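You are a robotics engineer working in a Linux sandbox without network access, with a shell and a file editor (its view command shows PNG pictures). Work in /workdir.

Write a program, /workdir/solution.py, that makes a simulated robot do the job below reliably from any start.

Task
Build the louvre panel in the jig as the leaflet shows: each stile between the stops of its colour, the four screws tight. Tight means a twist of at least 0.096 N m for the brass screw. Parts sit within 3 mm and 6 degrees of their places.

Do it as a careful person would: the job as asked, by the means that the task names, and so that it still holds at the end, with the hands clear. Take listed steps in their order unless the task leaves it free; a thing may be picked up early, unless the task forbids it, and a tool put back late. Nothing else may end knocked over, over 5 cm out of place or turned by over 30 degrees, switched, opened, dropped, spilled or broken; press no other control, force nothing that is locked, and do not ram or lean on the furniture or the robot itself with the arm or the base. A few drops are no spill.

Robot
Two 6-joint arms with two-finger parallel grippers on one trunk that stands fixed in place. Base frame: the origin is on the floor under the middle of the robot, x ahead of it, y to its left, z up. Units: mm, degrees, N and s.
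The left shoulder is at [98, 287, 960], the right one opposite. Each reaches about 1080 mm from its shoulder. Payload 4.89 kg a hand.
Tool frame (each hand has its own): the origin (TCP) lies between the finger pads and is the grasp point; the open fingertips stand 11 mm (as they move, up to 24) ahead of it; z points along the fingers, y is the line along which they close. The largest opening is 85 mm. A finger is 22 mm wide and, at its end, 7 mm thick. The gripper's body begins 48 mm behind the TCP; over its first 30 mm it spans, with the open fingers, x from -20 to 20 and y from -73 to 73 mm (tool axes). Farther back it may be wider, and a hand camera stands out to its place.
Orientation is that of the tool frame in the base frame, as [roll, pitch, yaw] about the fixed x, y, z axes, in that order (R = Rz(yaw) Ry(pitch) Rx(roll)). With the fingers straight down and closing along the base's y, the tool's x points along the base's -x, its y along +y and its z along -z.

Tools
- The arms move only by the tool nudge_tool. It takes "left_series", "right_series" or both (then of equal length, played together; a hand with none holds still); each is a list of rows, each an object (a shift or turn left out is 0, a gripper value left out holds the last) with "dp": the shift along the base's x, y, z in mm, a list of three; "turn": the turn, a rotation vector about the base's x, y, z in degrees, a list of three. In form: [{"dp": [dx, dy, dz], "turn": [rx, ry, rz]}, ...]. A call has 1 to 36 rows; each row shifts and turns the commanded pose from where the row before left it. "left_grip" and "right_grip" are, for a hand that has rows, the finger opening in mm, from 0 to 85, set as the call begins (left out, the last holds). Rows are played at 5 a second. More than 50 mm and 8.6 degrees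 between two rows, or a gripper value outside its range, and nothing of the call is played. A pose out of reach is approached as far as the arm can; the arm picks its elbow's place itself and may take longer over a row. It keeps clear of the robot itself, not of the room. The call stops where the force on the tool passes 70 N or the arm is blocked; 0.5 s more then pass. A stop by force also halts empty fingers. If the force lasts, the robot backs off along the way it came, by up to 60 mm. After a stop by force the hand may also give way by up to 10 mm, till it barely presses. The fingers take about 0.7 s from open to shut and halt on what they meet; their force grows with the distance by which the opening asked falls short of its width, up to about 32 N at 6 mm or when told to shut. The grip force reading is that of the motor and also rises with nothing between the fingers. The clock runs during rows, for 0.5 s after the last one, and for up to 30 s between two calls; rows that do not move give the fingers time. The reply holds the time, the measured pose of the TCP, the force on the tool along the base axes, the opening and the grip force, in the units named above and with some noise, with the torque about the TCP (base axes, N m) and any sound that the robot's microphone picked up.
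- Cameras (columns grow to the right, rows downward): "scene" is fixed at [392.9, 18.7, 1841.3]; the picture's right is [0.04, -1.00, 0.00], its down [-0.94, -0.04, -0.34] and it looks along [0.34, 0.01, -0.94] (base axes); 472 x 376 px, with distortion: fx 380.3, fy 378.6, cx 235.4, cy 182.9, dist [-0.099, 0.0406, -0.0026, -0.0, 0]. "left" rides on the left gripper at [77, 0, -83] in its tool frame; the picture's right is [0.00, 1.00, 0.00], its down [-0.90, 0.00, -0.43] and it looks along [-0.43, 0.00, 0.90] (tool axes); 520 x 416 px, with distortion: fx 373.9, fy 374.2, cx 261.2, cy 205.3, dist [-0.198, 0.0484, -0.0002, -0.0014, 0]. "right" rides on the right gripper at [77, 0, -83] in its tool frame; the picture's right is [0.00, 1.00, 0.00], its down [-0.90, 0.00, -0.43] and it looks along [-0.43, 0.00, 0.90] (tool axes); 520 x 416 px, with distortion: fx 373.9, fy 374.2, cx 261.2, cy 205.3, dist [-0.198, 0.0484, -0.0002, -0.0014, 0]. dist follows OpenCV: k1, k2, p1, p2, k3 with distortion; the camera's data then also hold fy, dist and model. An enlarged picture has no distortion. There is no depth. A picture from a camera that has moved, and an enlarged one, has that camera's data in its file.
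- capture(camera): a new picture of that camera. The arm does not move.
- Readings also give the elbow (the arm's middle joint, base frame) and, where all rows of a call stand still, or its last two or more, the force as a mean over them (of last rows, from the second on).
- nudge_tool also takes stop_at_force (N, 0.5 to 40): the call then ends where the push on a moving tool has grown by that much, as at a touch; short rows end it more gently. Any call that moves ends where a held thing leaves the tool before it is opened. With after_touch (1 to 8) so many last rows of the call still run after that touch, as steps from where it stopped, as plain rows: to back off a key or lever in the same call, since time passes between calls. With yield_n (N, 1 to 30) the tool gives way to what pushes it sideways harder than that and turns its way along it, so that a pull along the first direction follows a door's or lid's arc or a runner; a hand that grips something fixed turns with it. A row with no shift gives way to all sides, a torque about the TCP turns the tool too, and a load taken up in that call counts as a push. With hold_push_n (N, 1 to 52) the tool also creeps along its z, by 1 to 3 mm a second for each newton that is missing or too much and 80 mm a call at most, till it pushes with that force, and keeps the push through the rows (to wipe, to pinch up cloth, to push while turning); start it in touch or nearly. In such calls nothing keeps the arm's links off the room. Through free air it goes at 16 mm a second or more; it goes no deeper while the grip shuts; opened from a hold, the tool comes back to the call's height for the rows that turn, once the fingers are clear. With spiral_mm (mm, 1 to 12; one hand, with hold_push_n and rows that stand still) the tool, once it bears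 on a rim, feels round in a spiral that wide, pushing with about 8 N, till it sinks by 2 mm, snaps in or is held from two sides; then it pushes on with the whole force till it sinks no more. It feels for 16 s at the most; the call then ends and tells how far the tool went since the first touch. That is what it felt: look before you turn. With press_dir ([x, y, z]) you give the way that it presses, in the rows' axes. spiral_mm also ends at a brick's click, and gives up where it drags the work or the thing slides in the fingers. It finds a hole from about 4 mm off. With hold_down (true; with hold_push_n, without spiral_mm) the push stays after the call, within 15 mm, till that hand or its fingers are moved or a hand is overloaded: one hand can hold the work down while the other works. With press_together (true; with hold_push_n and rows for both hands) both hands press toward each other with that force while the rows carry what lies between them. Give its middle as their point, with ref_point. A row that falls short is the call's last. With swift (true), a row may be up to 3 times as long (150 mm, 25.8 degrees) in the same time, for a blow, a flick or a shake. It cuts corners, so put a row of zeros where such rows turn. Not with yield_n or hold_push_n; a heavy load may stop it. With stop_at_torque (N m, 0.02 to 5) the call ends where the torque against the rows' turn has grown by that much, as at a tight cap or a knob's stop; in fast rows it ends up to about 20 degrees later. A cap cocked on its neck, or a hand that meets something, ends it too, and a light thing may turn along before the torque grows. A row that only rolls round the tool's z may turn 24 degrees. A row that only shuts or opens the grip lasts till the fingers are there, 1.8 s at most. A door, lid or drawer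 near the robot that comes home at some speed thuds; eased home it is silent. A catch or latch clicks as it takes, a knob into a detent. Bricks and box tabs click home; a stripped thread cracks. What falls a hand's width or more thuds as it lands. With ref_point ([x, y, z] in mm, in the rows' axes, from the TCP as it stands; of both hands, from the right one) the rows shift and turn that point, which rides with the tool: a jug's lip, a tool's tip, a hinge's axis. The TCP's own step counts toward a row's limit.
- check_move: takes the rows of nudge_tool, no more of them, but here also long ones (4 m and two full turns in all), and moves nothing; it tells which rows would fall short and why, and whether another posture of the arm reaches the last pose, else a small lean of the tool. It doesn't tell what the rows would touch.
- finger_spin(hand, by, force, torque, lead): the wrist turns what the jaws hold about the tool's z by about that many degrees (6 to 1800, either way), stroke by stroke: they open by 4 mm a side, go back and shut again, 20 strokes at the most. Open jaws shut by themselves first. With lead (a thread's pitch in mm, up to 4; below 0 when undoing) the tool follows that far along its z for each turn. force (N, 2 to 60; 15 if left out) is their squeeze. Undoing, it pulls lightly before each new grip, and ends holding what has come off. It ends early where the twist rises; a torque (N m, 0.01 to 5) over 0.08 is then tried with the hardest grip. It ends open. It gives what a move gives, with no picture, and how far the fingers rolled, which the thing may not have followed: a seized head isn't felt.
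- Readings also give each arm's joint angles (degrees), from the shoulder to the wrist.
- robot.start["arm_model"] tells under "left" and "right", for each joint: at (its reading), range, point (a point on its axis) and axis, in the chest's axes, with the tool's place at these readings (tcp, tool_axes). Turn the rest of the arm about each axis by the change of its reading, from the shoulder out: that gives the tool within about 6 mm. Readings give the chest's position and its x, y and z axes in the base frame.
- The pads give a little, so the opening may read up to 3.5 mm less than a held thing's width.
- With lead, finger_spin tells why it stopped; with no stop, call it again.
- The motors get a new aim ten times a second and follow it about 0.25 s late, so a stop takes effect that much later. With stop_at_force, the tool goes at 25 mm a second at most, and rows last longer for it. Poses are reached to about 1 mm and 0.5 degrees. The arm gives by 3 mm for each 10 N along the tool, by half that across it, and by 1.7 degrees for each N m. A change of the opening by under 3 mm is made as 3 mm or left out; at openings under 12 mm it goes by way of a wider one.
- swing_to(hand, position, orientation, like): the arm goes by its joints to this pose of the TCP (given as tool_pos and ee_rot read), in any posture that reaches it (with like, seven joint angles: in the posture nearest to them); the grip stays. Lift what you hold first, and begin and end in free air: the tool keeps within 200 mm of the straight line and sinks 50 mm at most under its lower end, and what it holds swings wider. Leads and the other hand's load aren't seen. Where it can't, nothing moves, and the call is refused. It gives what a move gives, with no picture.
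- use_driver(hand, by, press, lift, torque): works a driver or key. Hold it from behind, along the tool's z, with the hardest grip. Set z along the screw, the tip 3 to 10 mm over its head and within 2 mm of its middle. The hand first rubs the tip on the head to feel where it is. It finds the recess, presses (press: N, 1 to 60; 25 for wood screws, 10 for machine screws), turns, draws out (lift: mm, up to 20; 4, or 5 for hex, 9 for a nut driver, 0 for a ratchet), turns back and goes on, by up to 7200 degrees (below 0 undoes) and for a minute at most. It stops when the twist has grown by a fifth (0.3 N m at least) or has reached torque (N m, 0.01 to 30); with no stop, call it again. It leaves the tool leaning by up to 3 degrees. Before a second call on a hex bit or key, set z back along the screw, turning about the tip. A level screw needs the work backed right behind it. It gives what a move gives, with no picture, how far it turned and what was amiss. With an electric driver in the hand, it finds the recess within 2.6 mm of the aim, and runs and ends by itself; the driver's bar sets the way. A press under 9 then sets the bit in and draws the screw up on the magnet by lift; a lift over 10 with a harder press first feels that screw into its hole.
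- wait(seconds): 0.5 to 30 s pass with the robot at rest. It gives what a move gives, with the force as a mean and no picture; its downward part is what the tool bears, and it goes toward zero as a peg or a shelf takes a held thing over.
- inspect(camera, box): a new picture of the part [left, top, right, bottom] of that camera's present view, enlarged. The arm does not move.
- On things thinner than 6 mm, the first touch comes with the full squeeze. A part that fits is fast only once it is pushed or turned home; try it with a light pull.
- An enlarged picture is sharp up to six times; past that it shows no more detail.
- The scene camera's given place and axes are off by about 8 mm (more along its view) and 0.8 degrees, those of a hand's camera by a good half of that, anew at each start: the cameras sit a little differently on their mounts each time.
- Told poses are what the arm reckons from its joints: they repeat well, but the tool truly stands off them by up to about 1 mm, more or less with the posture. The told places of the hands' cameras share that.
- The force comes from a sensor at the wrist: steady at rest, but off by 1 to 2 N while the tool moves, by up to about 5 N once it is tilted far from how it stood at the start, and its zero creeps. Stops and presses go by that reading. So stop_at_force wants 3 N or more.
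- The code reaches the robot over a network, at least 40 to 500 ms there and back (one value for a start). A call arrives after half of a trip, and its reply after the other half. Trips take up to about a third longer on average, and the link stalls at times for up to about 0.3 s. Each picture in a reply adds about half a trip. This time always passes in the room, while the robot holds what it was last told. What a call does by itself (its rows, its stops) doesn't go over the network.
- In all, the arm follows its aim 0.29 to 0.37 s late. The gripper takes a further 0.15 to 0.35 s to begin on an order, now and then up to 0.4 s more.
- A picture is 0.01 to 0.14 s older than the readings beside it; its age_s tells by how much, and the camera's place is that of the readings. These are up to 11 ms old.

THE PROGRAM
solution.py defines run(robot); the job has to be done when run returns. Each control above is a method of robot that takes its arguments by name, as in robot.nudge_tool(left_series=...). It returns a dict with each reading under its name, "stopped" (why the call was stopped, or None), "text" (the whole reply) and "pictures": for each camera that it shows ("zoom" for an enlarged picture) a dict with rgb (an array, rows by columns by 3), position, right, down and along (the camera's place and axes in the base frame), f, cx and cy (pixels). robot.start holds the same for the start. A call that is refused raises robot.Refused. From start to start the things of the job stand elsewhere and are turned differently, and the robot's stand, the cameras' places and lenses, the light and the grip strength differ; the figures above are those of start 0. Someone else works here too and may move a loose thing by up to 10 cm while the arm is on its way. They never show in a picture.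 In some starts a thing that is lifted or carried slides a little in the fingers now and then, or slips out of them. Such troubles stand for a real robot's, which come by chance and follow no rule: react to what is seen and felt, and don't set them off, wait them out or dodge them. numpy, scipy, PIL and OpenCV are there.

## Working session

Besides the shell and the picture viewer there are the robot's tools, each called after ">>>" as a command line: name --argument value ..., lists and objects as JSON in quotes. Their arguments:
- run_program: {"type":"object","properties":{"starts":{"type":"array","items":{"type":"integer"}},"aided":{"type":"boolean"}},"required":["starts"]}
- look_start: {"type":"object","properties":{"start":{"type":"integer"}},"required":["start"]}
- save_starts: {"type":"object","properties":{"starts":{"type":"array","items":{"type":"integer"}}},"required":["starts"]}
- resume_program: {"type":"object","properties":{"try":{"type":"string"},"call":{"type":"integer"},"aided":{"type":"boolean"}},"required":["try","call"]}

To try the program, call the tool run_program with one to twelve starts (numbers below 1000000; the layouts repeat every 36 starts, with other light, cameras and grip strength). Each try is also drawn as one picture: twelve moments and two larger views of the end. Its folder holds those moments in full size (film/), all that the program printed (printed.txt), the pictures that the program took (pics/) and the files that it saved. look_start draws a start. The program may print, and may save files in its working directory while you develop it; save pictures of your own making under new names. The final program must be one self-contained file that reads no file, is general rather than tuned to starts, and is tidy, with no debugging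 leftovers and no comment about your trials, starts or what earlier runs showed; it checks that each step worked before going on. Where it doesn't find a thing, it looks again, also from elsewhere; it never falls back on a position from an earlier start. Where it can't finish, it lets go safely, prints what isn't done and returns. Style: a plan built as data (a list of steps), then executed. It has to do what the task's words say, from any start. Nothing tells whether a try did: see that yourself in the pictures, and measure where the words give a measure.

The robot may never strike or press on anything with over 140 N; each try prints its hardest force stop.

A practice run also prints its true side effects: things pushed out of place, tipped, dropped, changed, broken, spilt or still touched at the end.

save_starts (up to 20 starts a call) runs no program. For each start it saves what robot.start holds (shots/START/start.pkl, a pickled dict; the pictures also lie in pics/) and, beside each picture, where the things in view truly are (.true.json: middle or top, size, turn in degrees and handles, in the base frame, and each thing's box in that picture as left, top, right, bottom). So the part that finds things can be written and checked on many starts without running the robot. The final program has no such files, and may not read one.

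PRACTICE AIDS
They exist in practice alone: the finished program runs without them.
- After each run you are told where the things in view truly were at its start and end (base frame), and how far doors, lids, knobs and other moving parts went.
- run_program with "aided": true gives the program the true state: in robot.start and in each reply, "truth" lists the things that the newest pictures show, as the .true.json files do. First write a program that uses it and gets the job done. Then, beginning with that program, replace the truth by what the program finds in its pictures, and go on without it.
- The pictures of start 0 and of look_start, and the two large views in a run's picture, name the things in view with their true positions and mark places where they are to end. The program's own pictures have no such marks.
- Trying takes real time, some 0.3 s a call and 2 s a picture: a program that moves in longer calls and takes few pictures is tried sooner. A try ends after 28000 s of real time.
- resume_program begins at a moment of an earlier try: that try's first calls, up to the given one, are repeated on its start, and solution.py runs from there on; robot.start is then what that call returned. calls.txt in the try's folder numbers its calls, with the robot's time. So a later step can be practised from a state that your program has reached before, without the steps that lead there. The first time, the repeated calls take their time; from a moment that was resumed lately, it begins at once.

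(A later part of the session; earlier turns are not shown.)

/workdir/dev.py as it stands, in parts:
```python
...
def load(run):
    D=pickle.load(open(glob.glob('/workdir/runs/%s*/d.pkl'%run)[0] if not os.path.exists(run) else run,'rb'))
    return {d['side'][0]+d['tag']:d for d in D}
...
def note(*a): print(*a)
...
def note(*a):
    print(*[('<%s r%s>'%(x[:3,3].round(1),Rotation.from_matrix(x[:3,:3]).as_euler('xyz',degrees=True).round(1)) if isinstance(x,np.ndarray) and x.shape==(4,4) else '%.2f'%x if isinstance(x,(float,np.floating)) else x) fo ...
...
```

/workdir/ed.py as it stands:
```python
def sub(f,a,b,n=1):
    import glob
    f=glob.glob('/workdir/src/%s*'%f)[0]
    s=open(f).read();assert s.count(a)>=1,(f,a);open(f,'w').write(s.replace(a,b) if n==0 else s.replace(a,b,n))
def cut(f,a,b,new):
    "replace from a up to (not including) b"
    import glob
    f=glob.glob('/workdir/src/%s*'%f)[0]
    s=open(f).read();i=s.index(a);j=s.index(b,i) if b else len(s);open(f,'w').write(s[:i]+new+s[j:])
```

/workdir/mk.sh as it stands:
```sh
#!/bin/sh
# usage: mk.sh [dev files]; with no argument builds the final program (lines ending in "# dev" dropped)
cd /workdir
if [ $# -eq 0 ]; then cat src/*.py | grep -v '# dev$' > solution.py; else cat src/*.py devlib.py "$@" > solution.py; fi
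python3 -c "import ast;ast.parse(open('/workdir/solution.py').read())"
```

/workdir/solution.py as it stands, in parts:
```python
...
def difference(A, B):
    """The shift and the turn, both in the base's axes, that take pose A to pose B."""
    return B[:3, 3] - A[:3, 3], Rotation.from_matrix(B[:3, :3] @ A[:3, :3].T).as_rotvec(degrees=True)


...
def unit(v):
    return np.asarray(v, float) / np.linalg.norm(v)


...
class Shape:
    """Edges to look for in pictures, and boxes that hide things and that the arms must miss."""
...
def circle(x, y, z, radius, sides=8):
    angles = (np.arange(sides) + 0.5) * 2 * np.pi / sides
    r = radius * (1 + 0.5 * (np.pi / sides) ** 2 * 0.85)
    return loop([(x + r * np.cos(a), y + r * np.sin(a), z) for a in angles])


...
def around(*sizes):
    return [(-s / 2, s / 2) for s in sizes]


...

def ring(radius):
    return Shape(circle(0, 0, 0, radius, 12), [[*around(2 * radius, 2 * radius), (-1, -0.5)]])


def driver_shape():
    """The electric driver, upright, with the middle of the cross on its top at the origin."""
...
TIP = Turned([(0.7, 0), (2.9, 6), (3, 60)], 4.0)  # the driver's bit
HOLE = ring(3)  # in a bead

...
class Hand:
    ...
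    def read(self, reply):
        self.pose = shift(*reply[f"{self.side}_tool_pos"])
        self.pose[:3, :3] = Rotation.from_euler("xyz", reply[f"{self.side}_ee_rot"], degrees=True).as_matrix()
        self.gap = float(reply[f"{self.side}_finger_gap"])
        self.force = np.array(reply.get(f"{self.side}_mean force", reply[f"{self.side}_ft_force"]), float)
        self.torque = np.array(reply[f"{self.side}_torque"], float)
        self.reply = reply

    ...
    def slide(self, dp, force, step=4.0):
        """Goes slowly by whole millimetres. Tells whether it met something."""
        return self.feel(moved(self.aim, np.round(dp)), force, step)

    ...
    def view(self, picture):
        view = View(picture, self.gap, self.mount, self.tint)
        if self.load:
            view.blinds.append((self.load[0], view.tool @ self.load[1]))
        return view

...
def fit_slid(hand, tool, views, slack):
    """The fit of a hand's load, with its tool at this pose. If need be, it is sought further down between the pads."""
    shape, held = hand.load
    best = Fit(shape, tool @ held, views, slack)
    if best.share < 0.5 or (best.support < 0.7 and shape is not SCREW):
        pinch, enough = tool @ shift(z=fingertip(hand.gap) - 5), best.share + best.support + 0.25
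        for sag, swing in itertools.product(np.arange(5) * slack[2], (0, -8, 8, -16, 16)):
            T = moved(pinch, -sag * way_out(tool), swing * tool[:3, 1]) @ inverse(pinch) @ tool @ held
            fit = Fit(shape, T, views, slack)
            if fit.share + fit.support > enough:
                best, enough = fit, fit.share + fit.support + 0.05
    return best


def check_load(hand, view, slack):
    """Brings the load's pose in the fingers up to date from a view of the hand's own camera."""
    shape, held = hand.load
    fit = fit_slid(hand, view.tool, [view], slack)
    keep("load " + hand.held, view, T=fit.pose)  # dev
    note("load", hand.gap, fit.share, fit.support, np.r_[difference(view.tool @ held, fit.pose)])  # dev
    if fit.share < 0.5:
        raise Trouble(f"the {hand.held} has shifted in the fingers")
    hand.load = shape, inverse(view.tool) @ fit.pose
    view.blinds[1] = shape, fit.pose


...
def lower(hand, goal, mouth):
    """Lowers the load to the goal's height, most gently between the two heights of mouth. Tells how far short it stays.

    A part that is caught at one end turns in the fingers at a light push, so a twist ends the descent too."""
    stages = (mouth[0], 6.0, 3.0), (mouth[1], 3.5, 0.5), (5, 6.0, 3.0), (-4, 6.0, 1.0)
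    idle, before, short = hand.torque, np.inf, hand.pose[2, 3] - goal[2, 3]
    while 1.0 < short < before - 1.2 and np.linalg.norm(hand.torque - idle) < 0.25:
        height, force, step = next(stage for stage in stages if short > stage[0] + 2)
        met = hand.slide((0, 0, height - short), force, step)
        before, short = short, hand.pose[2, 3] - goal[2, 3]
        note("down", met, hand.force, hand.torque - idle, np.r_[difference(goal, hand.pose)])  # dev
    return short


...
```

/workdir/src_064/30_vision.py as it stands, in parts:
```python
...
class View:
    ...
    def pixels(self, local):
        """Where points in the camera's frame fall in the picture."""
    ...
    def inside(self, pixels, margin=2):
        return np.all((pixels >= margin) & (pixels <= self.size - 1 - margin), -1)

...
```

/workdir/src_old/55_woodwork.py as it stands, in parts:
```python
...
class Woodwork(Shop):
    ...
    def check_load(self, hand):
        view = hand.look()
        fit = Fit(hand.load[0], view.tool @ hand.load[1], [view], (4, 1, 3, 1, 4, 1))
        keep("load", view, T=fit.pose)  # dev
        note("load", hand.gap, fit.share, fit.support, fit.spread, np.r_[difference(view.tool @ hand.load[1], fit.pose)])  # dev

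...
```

```bash
cd /workdir && cat src/60*
```

```text
# ---------------------------------------------------------------- slats
# The grooves slope so that only the right hand can follow them; the left one fetches the slats for it.

SLAT_SLACK = (6, 0.3, 5, 0.5, 5, 0.5)


def slat_grasps(T):
    """Options near one end of a slat: by its faces where it stands on edge, by its edges where it lies flat."""
    if abs(T[2, 2]) > 0.7:  # the hand leans off the middle to leave room for the other, the more so with its camera inward
        options = bar_grasps(SLAT, T, (20, 13), (-52, -60, -68), (30, 24, 38), 30)
        inward = bar_grasps(SLAT, T, (20, 13), (-60, -68), (38, 46))
    else:
        options = inward = bar_grasps(SLAT, T, (), (-52, -44, -60, -68), range(-24, 41, 8), 8)
    return options + [(cost + 1, width, grasp @ turn(z=180)) for cost, width, grasp in inward]


def pick_slat(shop, name):
    hand, slack = shop.left, (1.5, 2, 1, 1, 0.3, 1)
    T = shop.locate(hand, name, shop.survey_supplies)
    choice = choose_grasp(hand, name, slat_grasps(T), (), 50.0)
    if choice is not None:
        return take(hand, name, choice, slack, 50.0)
    level = turn(x=-np.degrees(np.arctan2(T[2, 1], T[2, 2])))  # a slat that leans comes upright between the closing fingers
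    options = [(cost, np.abs(level[:3, 1]) @ SLAT.size, grasp) for cost, _, grasp in slat_grasps(T @ level)]
    choice = choose_grasp(hand, name, options, (), 50.0, T @ level) if T[2, 2] > 0.55 else None
    if choice is None:
        push_along(hand, name)
        raise Trouble(f"the {name} lies too close to something")
    take(hand, name, (7.0, choice[1], level @ choice[2]), slack, 50.0)
    hand.load = SLAT, hand.load[1] @ level


def watch_load(hand, far, yaw, tilt):
    """The other hand's view of the slat in this hand, and the slat's pose in it."""
    guess = hand.pose @ hand.load[1]
    view = hand.other.look_at(guess[:3, 3], far, yaw, tilt, (0, 15, -15, 30, -30), grip=50.0)
    view.blinds.append((gripper_shape(hand.gap), hand.pose))
    fit = fit_slid(hand, hand.pose, [view], SLAT_SLACK)
    keep("watch", view, T=fit.pose)  # dev
    note("watch", fit.share, fit.support, np.r_[difference(np.eye(4), inverse(guess) @ fit.pose)])  # dev
    if fit.share < 0.55:
        raise Trouble(f"the slat has shifted in the {hand.side} hand")
    view.blinds.append((SLAT, fit.pose))
    return view, fit.pose


def meeting(shop):
    """Where over the jig to pass the slat on, and its pose in the left hand for that."""
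    left, right = shop.left, shop.right
    helds = [T for T in (left.load[1] @ half for half in HALF_TURNS) if inverse(T)[0, 3] > 0]
    options = [(right.jig @ flat(x, y, 125, yaw) @ turn(x=roll), held)
               for x, y in ((-20, -20), (-50, 20)) for yaw in (90, 70, 110, 180, 0) for roll in range(-45, 46, 15) for held in helds]
    places, helds = (np.array(part) for part in zip(*options))
    costs = np.arange(len(options)) * 0.02 + shop.world.qualms(places)
    for hand, poses in ((left, places @ np.linalg.inv(helds)), (right, places @ FINGERS_DOWN)):
        costs += hand.price(poses, 50.0) + 10 * (1 + poses[:, 2, 2]) ** 2
    for yaw in (-6, 6):  # the right hand must get there even if the slat is held askew
        costs += right.price(places @ flat(-30, 0, 55, yaw) @ FINGERS_DOWN, 22.0, rise=0.0) / 2
    note("meeting", costs.min(), options[costs.argmin()][0])  # dev
    return options[costs.argmin()]


def hand_over(shop, depth):
    """Passes the slat from the left hand to the right one, which grips it so deep."""
    left, right = shop.left, shop.right
    shop.park(right)
    place, held = meeting(shop)
    left.load = SLAT, held
    shop.world.snags.append(place)  # so that a new try meets elsewhere
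    left.travel(place @ inverse(held))
    _, slat = watch_load(left, 210, (yaw_of(place) - 25) % 180 - 45, 45)
    left.load = SLAT, inverse(left.pose) @ slat
    grasps = np.array([grasp_pose(7, 19 - depth, offset, 0, 0) for offset in range(-20, -57, -6)])
    pass_on(left, 7.0, grasps[np.minimum(right.room(slat @ grasps, 22.0, skip=("other load",)), 5).argmax()])


def slide_down(hand, length, force):
    """Goes along the grooves by whole steps of the arm. Tells whether it met something."""
    steps = int(round(length / np.sqrt(2)))
    marks = [*range(2, abs(steps), 2), abs(steps)]
    return hand.play([moved(hand.aim, np.sign(steps) * k * np.array([0, 1, -1])) for k in marks], stop_at_force=force)


def sight_slat(shop):
    """Brings the slat's pose in the right hand up to date; the left camera sees its face, and so how it has slid.

    Tells how far across the grooves the right camera sees the panel off its known place."""
    hand = shop.right
    view, seen = watch_load(hand, 230, -90, 45)
    guess = hand.pose @ hand.load[1]
    (x, _, z), (_, pitch, _) = difference(np.eye(4), inverse(guess) @ inverse(panel_offset(shop, view)) @ seen)
    hand.load = SLAT, nudged(hand.load[1], (x, 0, z, 0, pitch, 0))
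    across = panel_offset(shop, hand.look())[:3, 3] @ guess[:3, 1]
    note("sight", np.array([x, z, pitch]), across)  # dev
    return across


def enter_slat(shop, place):
    """Slides the slat into its grooves as far as the fingers can follow, and lets go. Tells how far it has yet to go."""
    hand = shop.right

    def short():
        return (inverse(seat) @ hand.pose @ hand.load[1])[2, 3]

    shop.park(shop.left)
    hand.travel(place @ shift(z=66) @ inverse(hand.load[1]))
    for dx, dy in SEARCH:
        seat = place @ shift(y=sight_slat(shop))
        goals = np.array([seat @ shift(dx, 0.9 * dy, z) @ inverse(hand.load[1]) for z in range(12, 55)])
        stop = 12 + np.argmax(np.r_[hand.room(goals[:16], 11.0) > 0.5, True])
        hand.line(goals[-1], 6)
        hand.settle(goals[-1])
        note("slat at", dx, dy, stop, (inverse(seat) @ hand.pose @ hand.load[1]))  # dev
        slide_down(hand, short() - stop, 4.0)
        left_to_go = short()
        note("slid", left_to_go, hand.force, hand.torque)  # dev
        if left_to_go < 30.5:
            hand.release(11)
            slide_down(hand, -18, 15.0)
            return left_to_go
        slide_down(hand, left_to_go - 54, 15.0)
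    raise Trouble("the slat does not enter its grooves")


def push_slat(shop, place, out):
    """Pushes a slat that stands out by so much to the ends of its grooves, with the shut fingertips."""
    hand, push = shop.right, place @ shift(y=4) @ grasp_pose(0, 19, -10, 0, 0)
    hand.travel(push @ shift(z=-out - 8), 0.0)
    slide_down(hand, out + 9, 5.0)
    note("pushed", (inverse(push) @ hand.pose)[:3, 3], hand.force)  # dev
    hand.line(hand.aim @ shift(z=-50), 15)


def slat_in_grooves(shop, name, place):
    """Looks for a slat in the grooves. Tells how far its ends are off their places, or None if there is none."""
    world = shop.world
    shop.park(shop.left)
    view = view_panel(shop, min(apply(inverse(shop.right.jig), place[:3, 3])[1] - 45, 0) + (0, -20, 20)[shop.tries % 3])
    fits = [Fit(SLAT, place @ shift(z=out), [view], (2, 0.5, 5, 1, 2, 0.3), world.things(skip=(name,))) for out in (0, 10, 20, 30)]
    fit = max(fits, key=lambda fit: fit.share - 0.1 * (fit is not fits[0]))
    note("MISS", name, np.array([fit.share for fit in fits]), miss_of(fit.pose, place, 80).ravel())  # dev
    if fit.share < 0.55 or abs((inverse(place) @ fit.pose)[1, 3]) > 2.5:
        return None
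    world.put(name, SLAT, fit.pose)
    return miss_of(fit.pose, place, 80)


def fit_slat(shop, name, y, depth):
    def place():
        return between_stiles(shop, y, 19) @ turn(x=45)

    held = name in (shop.left.held, shop.right.held)
    miss = slat_in_grooves(shop, name, place()) if shop.tries and not held else None
    if miss is not None:
        push_slat(shop, place(), np.linalg.norm(miss, axis=1).max())
    else:
        if not held:
            shop.park(shop.right)
            pick_slat(shop, name)
        if shop.right.held != name:
            hand_over(shop, depth)
        out = enter_slat(shop, place())
        shop.world.lost[name] = place()
        push_slat(shop, place(), out)
    miss = slat_in_grooves(shop, name, place())
    if miss is None or miss[:, 2].max() > 1.8 or np.linalg.norm(miss, axis=1).max() > 3.5:
        raise Trouble("the slat is not home")
    shop.seated.add(name)
```

```bash
cd /workdir && cat src/70*
```

```text
# ---------------------------------------------------------------- screws
# The left hand stands each screw in its hole, holding it by the head.

SCREWS = [f"screw {k}" for k in range(1, 5)]
BEAD_TOP = PLATE + 44
STARTED, DRIVEN = BEAD_TOP + 3, BEAD_TOP - 8  # the height of a screw's middle, stood in its hole and tight
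LYING_SLACK = (0, 1.5, 1.5, 5, 0, 0)
SCREW_SPOTS = [(120, 230), (150, 420), (-40, 260), (-40, 450), (220, 120), (0, 0), (-60, -200)]  # where to look for loose ones


def head_grasp(lean):
    """The tool's pose in a standing screw's frame, with the head just inside the pads' ends."""
    return shift(z=10) @ turn(y=-lean) @ FINGERS_DOWN @ shift(-3, 0, 4.5 - fingertip(9))


def lying_grasp(yaw, tilt, aside=0.0):
    """(cost, width, grasp) for a lying screw, with the pads' lowest corner on the bench.

    At yaw 0 or 180 the pads meet the sides of the head, at 90 or 270 the screw's two ends; else they turn it as they close.
    aside, from -1 to 1, moves them along their faces, as far as they still catch the screw."""
    askew = abs((yaw + 90) % 180 - 90)
    x, height, width = (9.9, 4.65, 9.0) if askew < 8 else (0.0, 3.4, 18.0 if askew < 28 else 24.0)
    sin, cos, lean = max(abs(np.sin(np.radians(tilt))), 0.01), np.cos(np.radians(tilt)), np.sign(tilt)
    inset = np.clip(0.35 * height / sin, height / (sin + cos), 11)
    depth = (height - inset * sin) / cos
    on_pad = inset / cos if aside * lean >= 0 else min(depth / sin, (22 - inset) / cos)
    on_screw = max((x - along) * np.cos(np.radians(yaw)) * np.sign(aside) for along in (-6, max(x, 6)))
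    aside *= max(on_pad - 2.5, 0) + on_screw
    anchor = turn(y=-83) @ shift(x, 0, height - 3.4) @ turn(z=yaw) @ shift(aside) @ turn(y=-tilt)
    grasp = anchor @ FINGERS_DOWN @ shift(lean * (inset - 11), 0, depth - fingertip(width))
    return abs(tilt) / 10 + abs(aside) / 4 + np.interp(askew, (0, 5, 45, 70, 90), (0, 1, 5, 10, 3)), width, grasp


def on_its_head(T):
    return T[2, 2] < -0.9


def lying_flat(T):
    """The pose of a screw that lies flat under one at this pose."""
    floor = min(apply(T, (0, 0, z))[2] - radius * np.hypot(*T[:2, 2]) for z, radius in ((-11, 2.4), (8, 4.65), (12, 3.7)))
    return T if abs(T[2, 2]) < 0.2 else flat(*T[:2, 3], floor, np.degrees(np.arctan2(T[1, 2], T[0, 2]))) @ KINDS["screw"].rest


def facing(point, z, turns):
    """Upright poses over a point, turned by these angles from the left arm's heading."""
    return [flat(*point[:2], z, heading("left", point) + yaw) for yaw in turns]


def look_down_at(shop, point, far, side=0):
    """A close view of a point on top of something, from wherever the left hand has a free sight of it; if asked, from a side."""
    turns = (0, -20, 20, -40, 40) if side else (0, -20, 20, -40, 40, -70, 70, -110, 110, -150, 150)
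    patch = [edge[0] for edge in circle(0, 0, 3, 7)]
    return shop.left.look_at(point, far, heading("left", point) + 80 * side, 30 if side else 10, turns, patch=patch)


def block_seats(world):
    return [world.poses["screw block"] @ shift(x, 0, 16) for x in (-75, -25, 25, 75) if "screw block" in world.poses]


def mottling(view, T):
    """How uneven the view is where the head of a screw in the block would be, leaving out the hole. Bare wood is even."""
    head, eye = np.array([(x, y, 10) for x in range(-5, 6) for y in range(-5, 6) if np.hypot(x, y) < 5.2]), inverse(T) @ view.pose
    behind = head + (head - eye[:3, 3]) * 11 / (eye[2, 3] - 10)
    head = head[np.hypot(behind[:, 0], behind[:, 1]) > 4]
    colours = np.log(view.sample(view.project(apply(T, head))[None])[0] + 8)
    return np.std(colours - head @ np.linalg.lstsq(head, colours, rcond=None)[0], 0).max()


def standing_screws(shop):
    world = shop.world
    if "screw block" not in world.poses:
        return []
    view = shop.left.look_at(apply(world.poses["screw block"], (0, 0, 15)), 220, tilt=20)
    keep("block", view)  # dev
    if not world.refit("screw block", [view], (4, 4, 0, 0, 0, 2)):
        raise Trouble("the screw block is not where it was")
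    seats = [facing(T[:3, 3], BENCH + 16, [0])[0] for T in block_seats(world)]
    merits = np.array([mottling(view, T) for T in seats])
    note("standing", merits)  # dev
    return [seats[k] for k in np.argsort(-np.minimum(merits, 0.25), kind="stable") if merits[k] > 0.11]


def brass_in(colours):
    r, g, b = (colours[..., k] + 8 for k in range(3))
    return ramp(r * b / (g * g), 0.85, 0.55) * (r > 1.02 * g)


def brassiness(view, T, low=-10):
    """How much the view shows the colour of brass where a screw's head, and its shank down to low, would be: from 0 to 1."""
    points = [*itertools.product((-2.5, 0, 2.5), (-2.5, 0, 2.5), [10]), *itertools.product([0], [0], range(low, 8, 2))]
    return np.mean(brass_in(view.sample(view.project(apply(T, points))[None])))


def loose_screws(shop, view, centre, reach, count):
    """(merit, pose) for what looks like a screw round a point, lying or on its head, on the bench or on something; the best first."""
    kind, things = KINDS["screw"], shop.world.on_bench()
    known = [(shop.world.shapes[name], T) for name, T in shop.world.poses.items() if name in ("leaflet", "driver", *SLATS, *SCREWS)]
    known += [(SCREW, T) for T in block_seats(shop.world) if shop.block_in_use]
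    found = []
    for score, T in kind.guesses([view], centre, (reach, reach), count, known, Relief(things, centre, reach)):
        way = view.pose[:3, 3] - T[:3, 3]
        on_head = shift(*T[:3, 3] + 8.6 * way / way[2]) @ turn(x=180)
        fits = [kind.fit(T, [view], things), Fit(SCREW, on_head, [view], (8, 8, 0, 0, 0, 0), things)] if score > 0.2 else []
        found += [(fit.share + fit.support + brassiness(view, fit.pose), fit.pose) for fit in fits]
    return sorted(found, key=lambda pair: -pair[0])


def agreement(T, views, things):
    """How many edges a screw at about this pose explains in these views, and how much it looks like one, from 0 to 3."""
    fits = [Fit(SCREW, T, [view], (0.8, 0.8, 0.8, 2, 2, 0), things) for view in views]
    return np.mean([(fit.score, fit.share + fit.support + brassiness(view, fit.pose)) for fit, view in zip(fits, views)], 0)


def propped_poses(views, point, things):
    """Likely poses for a screw close to a point that has one end on the ground and leans on something."""
    turns = np.array([turn(z=yaw) @ turn(y=dip) for dip in (24, 36, 48, 60, 72) for yaw in range(0, 360, 12)])
    feet = point + np.array([*itertools.product(np.arange(-21, 22, 1.5), np.arange(-21, 22, 1.5), [0])])
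    feet[:, 2] = Relief(things, point, 24)(feet) + 3.5
    lines, scores = feet[:, None, None] + turns[:, None, :3, 2] * np.arange(0, 21, 5)[:, None], 0.0
    for view in views:
        pixels = view.project(lines)
        brass = view.sample(pixels.reshape(len(feet), -1, 2), cv2.GaussianBlur(brass_in(view.smooth), (0, 0), 3))
        scores += (brass.reshape(pixels.shape[:3]).mean(2) - 0.3) * (10 + np.linalg.norm(pixels[:, :, 0] - pixels[:, :, -1], axis=2))
    guesses = [shift(*lines[scores[:, k].argmax(), k, 2]) @ turns[k] for k in np.argsort(-scores.max(0))[:8]]
    return [Fit(SCREW, T @ turn(x=flip), views, (1.5, 2, 2, 8, 8, 0), things).pose for T in guesses for flip in (0, 180)]


def screw_near(shop, point):
    """The pose of the loose screw within a few cm of a point, from close by; None if there is none."""
    views = [look_down_at(shop, point, 170)]
    keep("lying", views[0])  # dev
    found = loose_screws(shop, views[0], point, 44, 5)
    note("lying", *[np.r_[merit, brassiness(views[0], T), T[:3, 3].round()] for merit, T in found[:3]])  # dev
    merit, T = found[0] if found else (0.0, None)
    if found and brassiness(views[0], T) > 0.4 and (merit < 2.6 or on_its_head(T)):
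        for side in (-1, 1):
            with contextlib.suppress(NoWay):
                views.append(look_down_at(shop, T[:3, 3], 170, side))
                keep("propped", views[-1], T=T)  # dev
        poses = [T, *propped_poses(views, T[:3, 3], shop.world.on_bench())]
        edges, merits = np.transpose([agreement(pose, views, shop.world.on_bench()) for pose in poses])
        best = edges.argmax() if edges.max() > edges[0] + 2 else 0
        note("PROPPED", len(views), edges[0], merits[0], edges.max(), merits[edges.argmax()], poses[best])  # dev
        merit, T = merits[best] if best else merit, poses[best]
    return T if merit > 1.9 else None


def likely_places(shop, name):
    """Yields points where a loose screw may lie: where it was last, then what overviews of the bench show."""
    last, checked = [np.r_[T[:2, 3], BENCH] for T in [shop.world.lost.get(name)] if T is not None], []
    yield from (point + (0, 0, Relief(shop.world.on_bench(), point, 10, 10)(point) - BENCH + 3) for point in last)
    for x, y in [*(apply(inverse(shop.right.jig), point)[:2] for point in last), *SCREW_SPOTS]:
        with contextlib.suppress(NoWay):
            view, = shop.overview(shop.left, [(x, y)], 300)
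            found = loose_screws(shop, view, shop.spot(x, y), 220, 16)
            note("loose", *[np.r_[merit, T[:3, 3].round()] for merit, T in found[:4]])  # dev
            for merit, T in found[:6]:
                if (merit > 1.6 or brassiness(view, T) > 0.55) and all(np.linalg.norm(T[:3, 3] - point) > 15 for point in checked):
                    checked.append(T[:3, 3])
                    yield T[:3, 3]


def find_screw(shop, name):
    for point in likely_places(shop, name):
        with contextlib.suppress(NoWay):
            T = screw_near(shop, point)
            if T is not None:
                return T
    raise Trouble("no screw is to be seen")


def screw_rests(shop):
    """Poses for a screw on the free bench and what speaks against each, the best first: they let it be taken by its head."""
    spots = np.array([shop.spot(x, y, BENCH - PLATE) for x in range(-120, 181, 20) for y in range(190, 581, 30)])
    room = gaps_to(spots[:, None], np.zeros(1), shop.world.things(), BENCH + 1)
    spots, room = spots[room > 20], room[room > 20]
    rests = np.array([flat(*spot, yaw) @ KINDS["screw"].rest for spot in spots for yaw in range(0, 360, 15)])
    slanting, steep = (np.minimum(shop.left.price(rests @ lying_grasp(0, tilt)[2], 19.0, (), 30.0, BENCH + 1), 20).reshape(len(spots), -1)
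                       for tilt in (-60, 0))
    costs = slanting + (np.roll(slanting, 1, 1) + np.roll(slanting, -1, 1)) / 4
    costs = (costs + 0.3 * steep.mean(1)[:, None] + 0.1 * np.maximum(50 - room, 0)[:, None]).ravel()
    return rests[np.argsort(costs)], np.sort(costs)


def sweep_screw(shop, name):
    """With the shut fingertips, tips a screw off its head, or sweeps one that allows no grip into the open. Tells where to."""
    hand, world, T = shop.left, shop.world, shop.world.poses[name]
    tall = on_its_head(T)
    spot, tip = lying_flat(T)[:3, 3] - (0, 0, 3.4), np.array([*itertools.product((-11, 11), (-7, 7), [fingertip(0)])])
    tools = np.array([turn(z=heading("left", spot) + yaw) @ turn(y=-lean) @ turn(z=spin) @ FINGERS_DOWN @ shift(z=-fingertip(0))
                      for yaw in (-90, -45, 0, 45, 90) for lean in (8, 20, 32, 44) for spin in range(0, 360, 30)])
    tools[:, 2, 3] -= spread_out(tools, tip)[:, :, 2].min(1)
    tools = tools[hand.room(shift(*spot + (0, 0, 35)) @ tools, 0.0, skip=(name, "other hand")) > -12]
    options = []
    for yaw, aside in itertools.product(range(0, 360, 15), (0, -5, 5, -9, 9)):
        way, middle = turn(z=yaw)[:3, 0], spot + aside * turn(z=yaw)[:3, 1]
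        room = gaps_to((spot + 35 * way)[None, None], np.zeros(1), world.things(skip=(name,)), spot[2] + 1)[0]
        x, y, _ = apply(inverse(hand.jig), spot + 35 * way)
        if room > 2 and x > -150 and (abs(x) > 90 or abs(y) > 120):  # neither off the bench nor in among the slats
            back = 18 + 8 * abs(T[:3, 2] @ way)
            costs = np.max([hand.price(shift(*middle + far * way) @ tools, 0.0, (name,), 25.0, spot[2] + 1)
                            for far in np.linspace(-back, 20, 4)], 0)
            costs += way @ unit(spot - shoulder("left")) * 4 + max(30 - room, 0) / 3 + abs(aside) * (0.2 + np.abs(tools[:, :3, 0] @ way))
            starts = shift(*middle - back * way) @ tools
            costs += world.qualms(starts) + spread_out(tools, tip)[:, :, 2].mean(1) / 2
            options.append((costs.min(), starts[costs.argmin()], way, back))
    cost, start, way, back = min(options, key=lambda option: option[0], default=[NO_WAY] * 4)
    note("SWEEP", cost, start, way)  # dev
    if cost > 0.9 * NO_WAY:
        raise Trouble("the screw lies where the fingers cannot get at it")
    hand.travel(above(start, 25), 0.0)
    hand.settle(above(start, 25))
    if not hand.slide((0, 0, -21), 5.0):
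        hand.slide((0, 0, -7), 3.0, 1.0)
    if tall:
        hand.line(above(hand.aim, 13), 7)
    if hand.slide((back + (10 if tall else 22)) * way + (0, 0, 1), 8.0, 2.0) or hand.pose[2, 3] > start[2, 3] + 3:
        world.snags.append(start)
    hand.line(above(hand.aim, 25), 8)
    world.lost[name] = shift(*(15 if tall else 30) * way) @ world.poses.pop(name)
    return world.lost[name][:3, 3]


def lay_handy(shop, name):
    """Lays a screw that cannot be taken by its head where it can, or at least nearer to that. Tells where it lies."""
    hand, (rests, costs) = shop.left, screw_rests(shop)
    if hand.held != name:
        T = lying_flat(shop.world.poses[name])
        square = [lying_grasp(yaw, tilt) for yaw in range(0, 360, 90) for tilt in range(-60, 45, 4)]
        anyhow = [lying_grasp(*way) for way in itertools.product(range(0, 360, 5), range(-60, 45, 6), (0, -0.6, 0.6, -1, 1))]
        choice = (choose_grasp(hand, name, square, rests[costs < costs[0] + 8][:12], 30.0, T, 11)
                  or choose_grasp(hand, name, anyhow, (), 30.0, T, 20))
        if choice is None:
            return sweep_screw(shop, name)
        level = inverse(shop.world.poses[name]) @ T
        take(hand, name, (*choice[:2], level @ choice[2]), LYING_SLACK, 30.0, touch=True)
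        hand.load = SCREW, hand.load[1] @ level
    set_down(hand, rests[np.argsort(costs + hand.price(rests @ inverse(hand.load[1]), hand.gap + 6, floor=BENCH + 1))])
    shop.world.lost[name] = shop.world.poses.pop(name)
    return shop.world.lost[name][:3, 3]


def held_by_head(hand):
    return hand.load[1][2, 2] < -0.75 and 7 < hand.gap < 11


def pick_screw(shop, name, seats):
    hand, world = shop.left, shop.world
    for other in set(SCREWS) - shop.seated:
        world.drop(other)
    if shop.tries or not {"comb", "screw block"} <= set(world.poses):
        shop.survey_supplies()
    if (shop.block_in_use and name not in world.lost) != (shop.tries % 3 == 2):  # every third try starts at the less likely place
        standing = standing_screws(shop)
        shop.block_in_use = len(standing) > 0
        options = [(abs(lean - 15) / 8 + abs(yaw) / 30, 9.0, turn(z=yaw) @ head_grasp(lean))
                   for lean in (0, 10, 16, 22, 28, 33, 37) for yaw in (0, -25, 25, -50, 50, -75, 75)]
        for T in standing:
            world.put(name, SCREW, T)
            choice = choose_grasp(hand, name, options, seats, 30.0)
            if choice is not None:
                return take(hand, name, choice, (2, 2, 0, 1, 1, 0), 30.0)
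        world.drop(name)
    T = find_screw(shop, name)
    options = [((60 - tilt) / 4, *lying_grasp(0, -tilt)[1:]) for tilt in (60, 56, 52, 48)]
    for limit in (18 if shop.tries % 2 else NO_WAY, *[NO_WAY] * 4):  # every other try, it rather moves a screw out of a tight spot
        world.put(name, SCREW, T)
        choice = None if T[2, 2] < 0 else choose_grasp(hand, name, options, seats, 30.0, limit=limit)
        if choice is not None:
            return take(hand, name, choice, LYING_SLACK, 30.0, touch=True)
        T = screw_near(shop, sweep_screw(shop, name) if on_its_head(T) else lay_handy(shop, name))
        if T is None:
            break
    raise Trouble("the screw does not lie where it can be taken")


def find_hole(view, place):
    """The middle of the screw hole near its place, or None if it does not show."""
    keep("hole", view)  # dev
    spots = place + np.dstack([*np.mgrid[-7:7.1:0.5, -7:7.1:0.5], np.zeros((29, 29))])
    light = cv2.GaussianBlur(view.sample(view.project(spots)).sum(2), (0, 0), 3)
    fit = Fit(HOLE, shift(*spots.reshape(-1, 3)[light.argmin()]), [view], (1, 1, 0, 0, 0, 0))
    note("hole", fit.share, light.min() / np.median(light), fit.pose[:3, 3] - place)  # dev
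    return fit.pose[:3, 3] if fit.share > 0.6 and light.min() < 0.55 * np.median(light) else None


def stands_in_hole(shop, name, view, hole):
    """Whether a screw shows standing in a hole, by its outline and its colour. If so, it counts as seated."""
    fit = Fit(SCREW, facing(hole, STARTED, [0])[0], [view], (1.5, 1.5, 1, 2, 2, 0), shop.world.things(skip=(name,)))
    brass = brassiness(view, fit.pose, 0)
    note("STANDS", name, fit.share, brass, fit.pose[:3, 3] - (*hole[:2], STARTED), tilt_of(fit.pose))  # dev
    shows = fit.share > 0.2 and brass > 0.15 and fit.share + brass > 0.75
    if not shows or fit.pose[2, 3] > STARTED + 4 or np.linalg.norm(fit.pose[:2, 3] - hole[:2]) > 3.5:
        return False
    shop.world.put(name, SCREW, facing(fit.pose[:3, 3], STARTED, [0])[0])
    shop.seated.add(name)
    return True


def straighten_bead(shop, side, end, force):
    """Pushes an end of a bead back against the jig's outer stops, with the right hand's shut fingertips."""
    hand = shop.right
    shop.park(shop.left)
    options = [(lean / 3 - y / 10, hand.jig @ shift(48 * side, y * end, 37.5 + 0.2 * lean) @ turn(0.5 * lean, -0.87 * lean))
               for lean in (0, 6, 12, 16) for y in (0, 18, 36)]
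    costs, poses = (np.array(part) for part in zip(*options))
    poses = poses @ turn(z=90) @ FINGERS_DOWN @ shift(z=-fingertip(0))
    start = poses[np.argmin(costs + hand.price(shift(21 * side, 0, 12) @ poses, 0.0))]
    hand.travel(above(start, 25), 0.0)
    hand.settle(above(start, 25))
    if not hand.slide((0, 0, -25), 4.0, 2.0):
        hand.slide((24 * side, 0, 0), force, 1.0)
        note("straightened", force, start, hand.force, np.r_[difference(start, hand.pose)])  # dev
        hand.line(moved(hand.aim, (-4 * side, 0, 0)), 4)
    hand.line(above(hand.aim, 25), 12)
    shop.park(hand)


def line_up(shop, name, side, end):
    """The middle of a screw's hole, or None if the screw stands in it. A bead that has swung inboard there is pushed back first."""
    hand = shop.left
    place = apply(hand.jig, (95 * side, HOLE_X * end, 44))
    for force, allowed in ((0.0, 2.2), (5.0, 2.2), (9.0, 2.6), (13.0, 3.2)):
        if force:
            straighten_bead(shop, side, end, force)
        hole = find_hole(look_down_at(shop, place, 160), place)
        if hole is None and stands_in_hole(shop, name, hand.look_at(place, 170, heading("left", place), 50), place):
            return None
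        if hole is not None and side * (place[0] - hole[0]) < allowed:
            return hole
    raise Trouble("the screw hole does not show in its place")


def fit_screw(shop, name, side, end):
    hand = shop.left
    shop.park(shop.right)
    if hand.held and (shop.tries % 2 == 0 or not held_by_head(hand)):
        lay_handy(shop, name)
    hole = line_up(shop, name, side, end)
    if hole is None:
        return
    seats = facing(hole, STARTED, range(-45, 46, 15))
    if not hand.held:
        pick_screw(shop, name, seats)
    seat = seats[best_seat(hand, [above(seat, 1) for seat in seats], 30.0)]
    hover = above(seat, 21) @ inverse(hand.load[1])
    beside = moved(hover, shop.spot(104 * side, 150, 52) - hole)  # the way along the bead keeps the screw off the open slats
    if hand.room([beside], load=hand.load)[0] > 14:
        hand.travel(beside)
    hand.travel(hover)
    for dx, dy in WIDE_SEARCH:
        view = hand.look()
        check_load(hand, view, (0.5, 0.4, 0.8, 3, 6, 0))
        seen = find_hole(view, hole)  # seen in one picture, the hole and the screw share most of the camera's error
        goal = moved(seat @ shift(dx, dy), 0 if seen is None else 0.7 * (seen - hole)) @ inverse(hand.load[1])
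        hand.settle(above(goal, 14))
        hand.slide((0, 0, -15), 3.5, 1.0)
        short = hand.pose[2, 3] - goal[2, 3]
        note("screw down", dx, dy, hand.force, np.r_[difference(goal, hand.pose)])  # dev
        if short < 3.5:
            break
        hand.line(above(hand.aim, 21 - short), 6)
    else:
        raise Trouble("the screw does not enter its hole")
    leave(hand, 30.0)
    shop.world.lost[name] = shop.world.poses.pop(name)
    view = hand.look()
    keep("stood", view)  # dev
    if not stands_in_hole(shop, name, view, hole):
        raise Trouble("the screw does not stand in its hole")
```

```bash
cd /workdir && python3 - <<'E'
from ed import *
sub('55','''        met = hand.slide((0, 0, height - short), force, step)''','''        hand.slide((0, 0, height - short), force, step)''')
sub('55','note("down", met, ','note("down", ')
sub('20','''def ring(radius):
    return Shape(circle(0, 0, 0, radius, 12), [[*around(2 * radius, 2 * radius), (-1, -0.5)]])


''','')
sub('20','HOLE = ring(3)  # in a bead','HOLE = Shape(circle(0, 0, 0, 3, 12), [[*around(6, 6), (-1, -0.5)]])  # in a bead')
E
grep -n "ring(" src/* devlib.py dev.py | head; ./mk.sh; python3 - <<'E'
import ast,re,collections
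s=open('/workdir/solution.py').read();t=ast.parse(s)
names=collections.Counter(re.findall(r'[A-Za-z_]\w*',s))
for n in ast.walk(t):
    if isinstance(n,(ast.FunctionDef,ast.ClassDef)):
        uses=sum(1 for m in ast.walk(t) if (isinstance(m,ast.Name) and m.id==n.name) or (isinstance(m,ast.Attribute) and m.attr==n.name))
        if not uses: print('unused def',n.name)
    if isinstance(n,ast.FunctionDef):
        st={m.id for m in ast.walk(n) if isinstance(m,ast.Name) and isinstance(m.ctx,ast.Store)}|{a.arg for a in n.args.args}
        ld={m.id for m in ast.walk(n) if isinstance(m,ast.Name) and isinstance(m.ctx,ast.Load)}
        if st-ld-{'_','self'}: print('unused in',n.name,st-ld-{'_','self'})
for n in t.body:
    if isinstance(n,ast.Assign):
        for m in ast.walk(n):
            if isinstance(m,ast.Name) and isinstance(m.ctx,ast.Store) and names[m.id]<2: print('unused const',m.id)
st={m.attr for m in ast.walk(t) if isinstance(m,ast.Attribute) and isinstance(m.ctx,ast.Store)}
ld={m.attr for m in ast.walk(t) if isinstance(m,ast.Attribute) and isinstance(m.ctx,ast.Load)}
print('attrs',st-ld)
print(max(map(len,s.split('\n'))),sum(len(l)>130 for l in s.split('\n')),sum(len(l)>120 for l in s.split('\n')),s.count('\n'))
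E
```

```text
unused in check_load {'held'}
unused def ray
unused def __call__
attrs set()
141 17 73 2529
```

```bash
cd /workdir && cat src/30*
```

```text
# ---------------------------------------------------------------- fitting shapes to pictures

def told_pose(picture):
    """The camera's pose as the robot reckons it: x right, y down, z along the view."""
    u, _, v = np.linalg.svd(np.array([picture["right"], picture["down"], picture["along"]], float).T)
    T = shift(*picture["position"])
    T[:3, :3] = u @ v
    return T


LENS = shift(76.9, 0, -82.1) @ turn(y=-25.48) @ turn(z=90)  # a hand's camera in the tool frame, as built


def hidden(eye, points, things, swell):
    """Which points lie behind the boxes of these (shape, pose) pairs, swollen by so many mm."""
    out = np.zeros(len(points), bool)
    for shape, T in things:
        back = inverse(T)
        out |= shape.meets(apply(back, eye), apply(back, points), swell) < 1
    return out


class View:
    """A picture from a hand's camera, which sits off its told place by mount. The fingers are blinds in it."""

    def __init__(self, picture, gap, mount, tint):
        self.rgb = np.minimum(np.asarray(picture["rgb"], np.float32) * np.float32(tint), 255)
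        self.told = told_pose(picture)
        self.pose, self.tool = self.told @ mount, self.told @ inverse(LENS)
        self.blinds = [(gripper_shape(gap), self.tool)]
        self.focal = np.array([picture["f"], picture.get("fy", picture["f"])], float)
        self.centre = np.array([picture["cx"], picture["cy"]], float)
        self.dist = np.array(picture.get("dist", np.zeros(5)), float)
        self.size = np.array(self.rgb.shape[1::-1])
        self.smooth = cv2.GaussianBlur(self.rgb, (0, 0), 0.7)

    def pixels(self, local):
        """Where points in the camera's frame fall in the picture."""
        depth = np.maximum(local[..., 2], 1.0)
        x, y = local[..., 0] / depth, local[..., 1] / depth
        k1, k2, p1, p2, k3 = self.dist
        r = np.minimum(x * x + y * y, 4.0)
        bent = [x * k + 2 * p1 * x * y + p2 * (r + 2 * x * x), y * k + p1 * (r + 2 * y * y) + 2 * p2 * x * y]
        return np.stack(bent, -1) * self.focal + self.centre

    def project(self, points):
        return self.pixels(apply(inverse(self.pose), points))

    def ray(self, pixel):
        """The direction, in the base frame, in which this pixel looks."""
        guess = (np.asarray(pixel, float) - self.centre) / self.focal
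        for _ in range(20):
            guess = guess + (pixel - self.pixels(np.append(guess, 1.0))) / self.focal
        return unit(self.pose[:3, :3] @ np.append(guess, 1.0))

    def inside(self, pixels, margin=2):
        return np.all((pixels >= margin) & (pixels <= self.size - 1 - margin), -1)

    def sample(self, pixels, image=None):
        pixels = np.asarray(pixels, np.float32)
        image = self.smooth if image is None else image
        return cv2.remap(image, pixels[..., 0], pixels[..., 1], cv2.INTER_LINEAR, borderMode=cv2.BORDER_REPLICATE)

    def free(self, others=()):
        """An image that is 0 where the fingers or these other things cover the picture, else 1."""
        mask = np.ones(self.rgb.shape[:2], np.float32)
        for shape, T in [*self.blinds, *others]:
            for low, high in zip(shape.low - 2, shape.high + 2):
                steps = [np.linspace(a, b, 7) for a, b in zip(low, high)]
                local = apply(inverse(self.pose) @ T, list(itertools.product(*steps)))
                local = local[local[:, 2] > 0.3 * np.hypot(local[:, 0], local[:, 1])]
                if len(local):
                    cv2.fillConvexPoly(mask, cv2.convexHull(self.pixels(local).astype(np.int32)), 0.0)
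        return mask

    def sees(self, points, others=(), own=None):
        points = np.atleast_2d(points)
        blinds = [blind for blind in self.blinds if blind[0] is not own]
        eye = self.pose[:3, 3]
        return self.inside(self.project(points)) & ~hidden(eye, points, blinds, 1.5) & ~hidden(eye, points, others, 0.3)


class Trace:
    """The visible edge pieces of a shape in a view, and how the picture changes across each."""
    STEP = 0.5

    def __init__(self, view, shape, T, others, reach):
        self.view = view
        points, halves = shape.pieces(apply(inverse(T), view.pose[:3, 3]))
        mids, halves = apply(T, points), halves @ T[:3, :3].T
        keep = view.sees(mids - halves, others, shape) & view.sees(mids + halves, others, shape)
        along = view.project(mids + halves) - view.project(mids - halves)
        length = np.linalg.norm(along, axis=1)
        keep &= length > 1.0
        self.points = points[keep]
        self.owners = shape.owners[shape.meets(apply(inverse(T), view.pose[:3, 3]), shape.mids, -0.15) == 1][keep] if type(shape) is Shape else None  # dev
        self.pixels, along = view.project(mids[keep]), along[keep]
        self.normals = along[:, ::-1] * [-1, 1] / length[keep, None]
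        self.worth = np.sqrt(np.minimum(length[keep] / 10, 1.0))
        self.offsets = np.arange(-reach - 3, reach + 3.1, self.STEP)
        self.change = self.score = np.zeros((0, len(self.offsets)))
        if keep.any():
            self.read_profiles(along)

    def read_profiles(self, along):
        spots = (self.pixels[:, None, None] + along[:, None, None] * np.linspace(-0.45, 0.45, 7)[:, None, None]
                 + self.normals[:, None, None] * self.offsets[:, None])
        colours = self.view.sample(spots.reshape(-1, len(self.offsets), 2))
        colours = colours.reshape(len(self.pixels), 7, -1, 3).mean(1)
        self.change = np.linalg.norm(gaussian_filter1d(colours, 1.0, axis=1, order=1), axis=2) / self.STEP
        floor = 2.0 + 0.02 * colours.mean(2)
        ridge = self.change - gaussian_filter1d(self.change, 5.0, axis=1)
        self.score = np.clip(2.2 * ridge / (self.change + floor), 0, 1)

    def predict(self, T, camera=None):
        """How far, across its edge and in pixels, each piece would lie from where it was traced."""
        local = apply(inverse(self.view.pose if camera is None else camera) @ T, self.points)
        return np.sum((self.view.pixels(local) - self.pixels) * self.normals, 1)

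    def match(self, expected, width):
        """The edge nearest to each expected offset: its offset, and how much it counts."""
        c = self.change
        peaks = np.zeros_like(c)
        peaks[:, 1:-1] = (c[:, 1:-1] >= c[:, :-2]) & (c[:, 1:-1] > c[:, 2:])
        merit = peaks * self.score * np.exp(-0.5 * ((self.offsets - expected[:, None]) / width) ** 2)
        rows, k = np.arange(len(c)), np.clip(merit.argmax(1), 1, c.shape[1] - 2)
        a, b, d = c[rows, k - 1], c[rows, k], c[rows, k + 1]
        fraction = np.clip(0.5 * (a - d) / np.minimum(a - 2 * b + d, -1e-6), -0.5, 0.5)
        strength = np.where(merit[rows, k] > 0.02, np.minimum(self.score[rows, k] / 0.5, 1.0), 0.0)
        return self.offsets[k] + fraction * self.STEP, strength * self.worth


def slopes(predict, size):
    """The Jacobian of predict at zero."""
    base = predict(np.zeros(size))
    return np.stack([(predict(d) - base) / 0.05 for d in np.eye(size) * 0.05], 1)


def best_on_grid(traces, jacobians, slack):
    """The change within the slack that lays most edge pieces on edges. Tries the three loosest ways."""
    spread = np.array([np.percentile(np.abs(column), 90) for column in np.vstack(jacobians).T]) * slack
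    ways = np.argsort(-spread)[:3]
    counts = np.clip(np.ceil(spread[ways] / 1.5), 1, 14).astype(int)
    blur = max(0.8, 0.55 * (spread[ways] / counts).max())
    grid = np.zeros((np.prod(2 * counts + 1), 6), np.float32)
    grid[:, ways] = list(itertools.product(*[np.linspace(-1, 1, 2 * n + 1) for n in counts]))
    total = -0.002 * sum(len(t.points) for t in traces) * np.sum(grid ** 2, 1)
    grid *= slack
    for trace, J in zip(traces, jacobians):
        table = gaussian_filter1d(trace.score, blur / trace.STEP, axis=1) * trace.worth[:, None]
        index = (grid @ J.T.astype(np.float32) - trace.offsets[0]) / trace.STEP + 0.5
        index = np.clip(index, 0, table.shape[1] - 1).astype(np.int32)
        total += table[np.arange(len(table)), index].sum(1)
    return grid[total.argmax()].astype(float)


class Fit:
    """A shape's pose as fitted to views, starting from a guess.

    slack says how far off the guess may be along and about the shape's own axes. support is the share
    of its edges that were found, for the loose direction that has least; score is the edges found less those
    missed; spread is the remaining doubt."""

    def __init__(self, shape, guess, views, slack, others=()):
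        self.pose, self.share, self.support, self.score = guess, 0.0, 0.0, -np.inf
        slack = np.maximum(np.asarray(slack, float), 1e-3)
        self.spread = slack
        lever = np.abs([shape.low, shape.high]).max()
        play = np.linalg.norm(slack[:3]) + np.radians(slack[3:].max()) * lever
        taken = np.zeros(6)
        for stage, widths in enumerate([(2.5, 2.0, 1.5), (1.5, 1.2, 1.0), (1.0, 1.0)]):
            traces = []
            for view in views:
                scale = view.focal[0] / np.linalg.norm(self.pose[:3, 3] - view.pose[:3, 3])
                reach = np.ceil(np.clip(play * scale, 4, 60)) if stage == 0 else 4
                traces.append(Trace(view, shape, self.pose, others, reach))
            traces = [t for t in traces if len(t.points)]
            if sum(len(t.points) for t in traces) < 6:
                return
            jacobians = [slopes(lambda d, t=t: t.predict(nudged(self.pose, d)), 6) for t in traces]
            J = np.vstack(jacobians)
            d = best_on_grid(traces, jacobians, slack) if stage == 0 else np.zeros(6)
            for width in widths:
                matches = [t.match(j @ d, width) for t, j in zip(traces, jacobians)]
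                found, strength = (np.concatenate(part) for part in zip(*matches))
                for _ in range(3):
                    weights = strength / (1 + ((found - J @ d) / (0.6 * width)) ** 2) ** 2
                    normal = J.T @ (J * weights[:, None]) + np.diag(slack ** -2)
                    d = np.linalg.solve(normal, J.T @ (weights * found) - taken / slack ** 2)
            self.pose, taken = nudged(self.pose, d), taken + d
        worth = np.concatenate([t.worth for t in traces])
        hits = strength * (np.abs(found - J @ d) < 1.2)
        telling = J ** 2 * slack ** 2
        loose = worth @ telling > 4.0
        self.share, self.score = hits.sum() / worth.sum(), 2 * hits.sum() - worth.sum()
        self.support = min([self.share, *((hits @ telling)[loose] / (worth @ telling)[loose])])
        self.spread = np.sqrt(np.diag(np.linalg.inv(normal)))


def calibrate(views, jig):
    """A camera's mount and the jig's pose, from views of the jig and of the fingers in front of it."""
    slack = np.array([6, 6, 12, 0.8, 0.8, 0.8, 20, 20, 0.1, 0.03, 0.03, 3])
    corners = list(itertools.product((-100, 100), (-140, 140), (20,)))
    seen = [inverse(v.pose) @ Fit(JIG, jig, [v], (14, 14, 4, 0.7, 0.7, 1.0)).pose for v in views]

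    def misfit(x):
        gaps = [apply(nudged(v.told, x[:6]) @ T, corners) - apply(nudged(jig, x[6:]), corners)
                for v, T in zip(views, seen)]
        return np.r_[np.ravel(gaps), x / slack]

    x = least_squares(misfit, np.zeros(12), loss="soft_l1").x
    for width in (3.0, 2.0, 1.2, 1.2):
        rows = []
        for view in views:
            view.pose, T = nudged(view.told, x[:6]), nudged(jig, x[6:])
            for shape, pose, share in ((JIG, T, 1.0), (*view.blinds[0], 0.0)):
                trace = Trace(view, shape, pose, (), 7)
                J = slopes(lambda d: trace.predict(nudged(pose, d[6:] * share), nudged(view.pose, d[:6])), 12)
                rows.append((J, *trace.match(np.zeros(len(J)), width)))
        J, found, strength = (np.concatenate(part) for part in zip(*rows))
        d = np.zeros(12)
        for _ in range(4):
            weights = 4 * strength / (1 + ((found - J @ d) / (0.6 * width)) ** 2) ** 2
            d = np.linalg.solve(J.T @ (J * weights[:, None]) + np.diag(slack ** -2), J.T @ (weights * found) - x / slack ** 2)
        x = x + d
    T = nudged(jig, x[6:])
    quality = np.mean((np.abs(found - J @ d) < 1) & (strength > 0))
    return nudged(np.eye(4), x[:6]), flat(*T[:2, 3], PLATE, yaw_of(T)), quality
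```

```bash
cd /workdir && grep -n "\.ray(\|owners" *.py | grep -v solution | cut -c1-120 | head -5; python3 - <<'E'
from ed import *
cut('30','    def ray(self, pixel):','    def inside(','')
import re
for f in ('src/30_vision.py','src/20_shapes.py'):
    s=open(f).read();open(f,'w').write(''.join(l for l in s.splitlines(True) if not('owners' in l and l.rstrip().endswith('# dev'))))
sub('55','''    shape, held = hand.load
    fit = fit_slid(hand, view.tool, [view], slack)
''','''    shape, fit = hand.load[0], fit_slid(hand, view.tool, [view], slack)
''')
sub('55','difference(view.tool @ held, fit.pose)','difference(view.tool @ hand.load[1], fit.pose)')
E
cat >> dev.py <<'E'
def ray(self, pixel):
    guess = (np.asarray(pixel, float) - self.centre) / self.focal
    for _ in range(20):
        guess = guess + (pixel - self.pixels(np.append(guess, 1.0))) / self.focal
    return unit(self.pose[:3, :3] @ np.append(guess, 1.0))
E
grep -n -A3 "def project" src/30*; ./r.sh - "TRIES=8" && rm -rf src_065 && cp -r src src_065; df -h . | tail -1; python3 -c "
import importlib.util
s=importlib.util.spec_from_file_location('s','solution.py');m=importlib.util.module_from_spec(s);s.loader.exec_module(m);print(len(m.PLAN),m.TRIES)"
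```

```text
c3.py:20:                ax=[1,2,2,1][e%4];sg=1 if ax==2 else(-1 if e<4 else 1);i=(t.owners==e)&(w>.3)
dev.py:33:        for e,j,a,b in zip(t.owners,J,f,w): A.setdefault(e,[]).append((*j,a,b))
dev.py:54:                a,bb=E[t.owners,0],E[t.owners,1];fr=(np.sum((t.points-a)*(bb-a),1)/np.sum((bb-a)**2,1))[:,None
dev.py:57:                for i,e in enumerate(dE): J[:,i]=np.sum(Jo[:,:3]*(e[t.owners,0]*(1-fr)+e[t.owners,1]*fr),1)
q5.py:6:        d=v.ray(np.array(p));P=np.eye(3)-np.outer(d,d);A+=P;B+=P@v.pose[:3,3]
49:    def project(self, points):
50-        return self.pixels(apply(inverse(self.pose), points))
51-
52-    def inside(self, pixels, margin=2):
/dev/vda        252G   12G   70G  15% /
25 8
```

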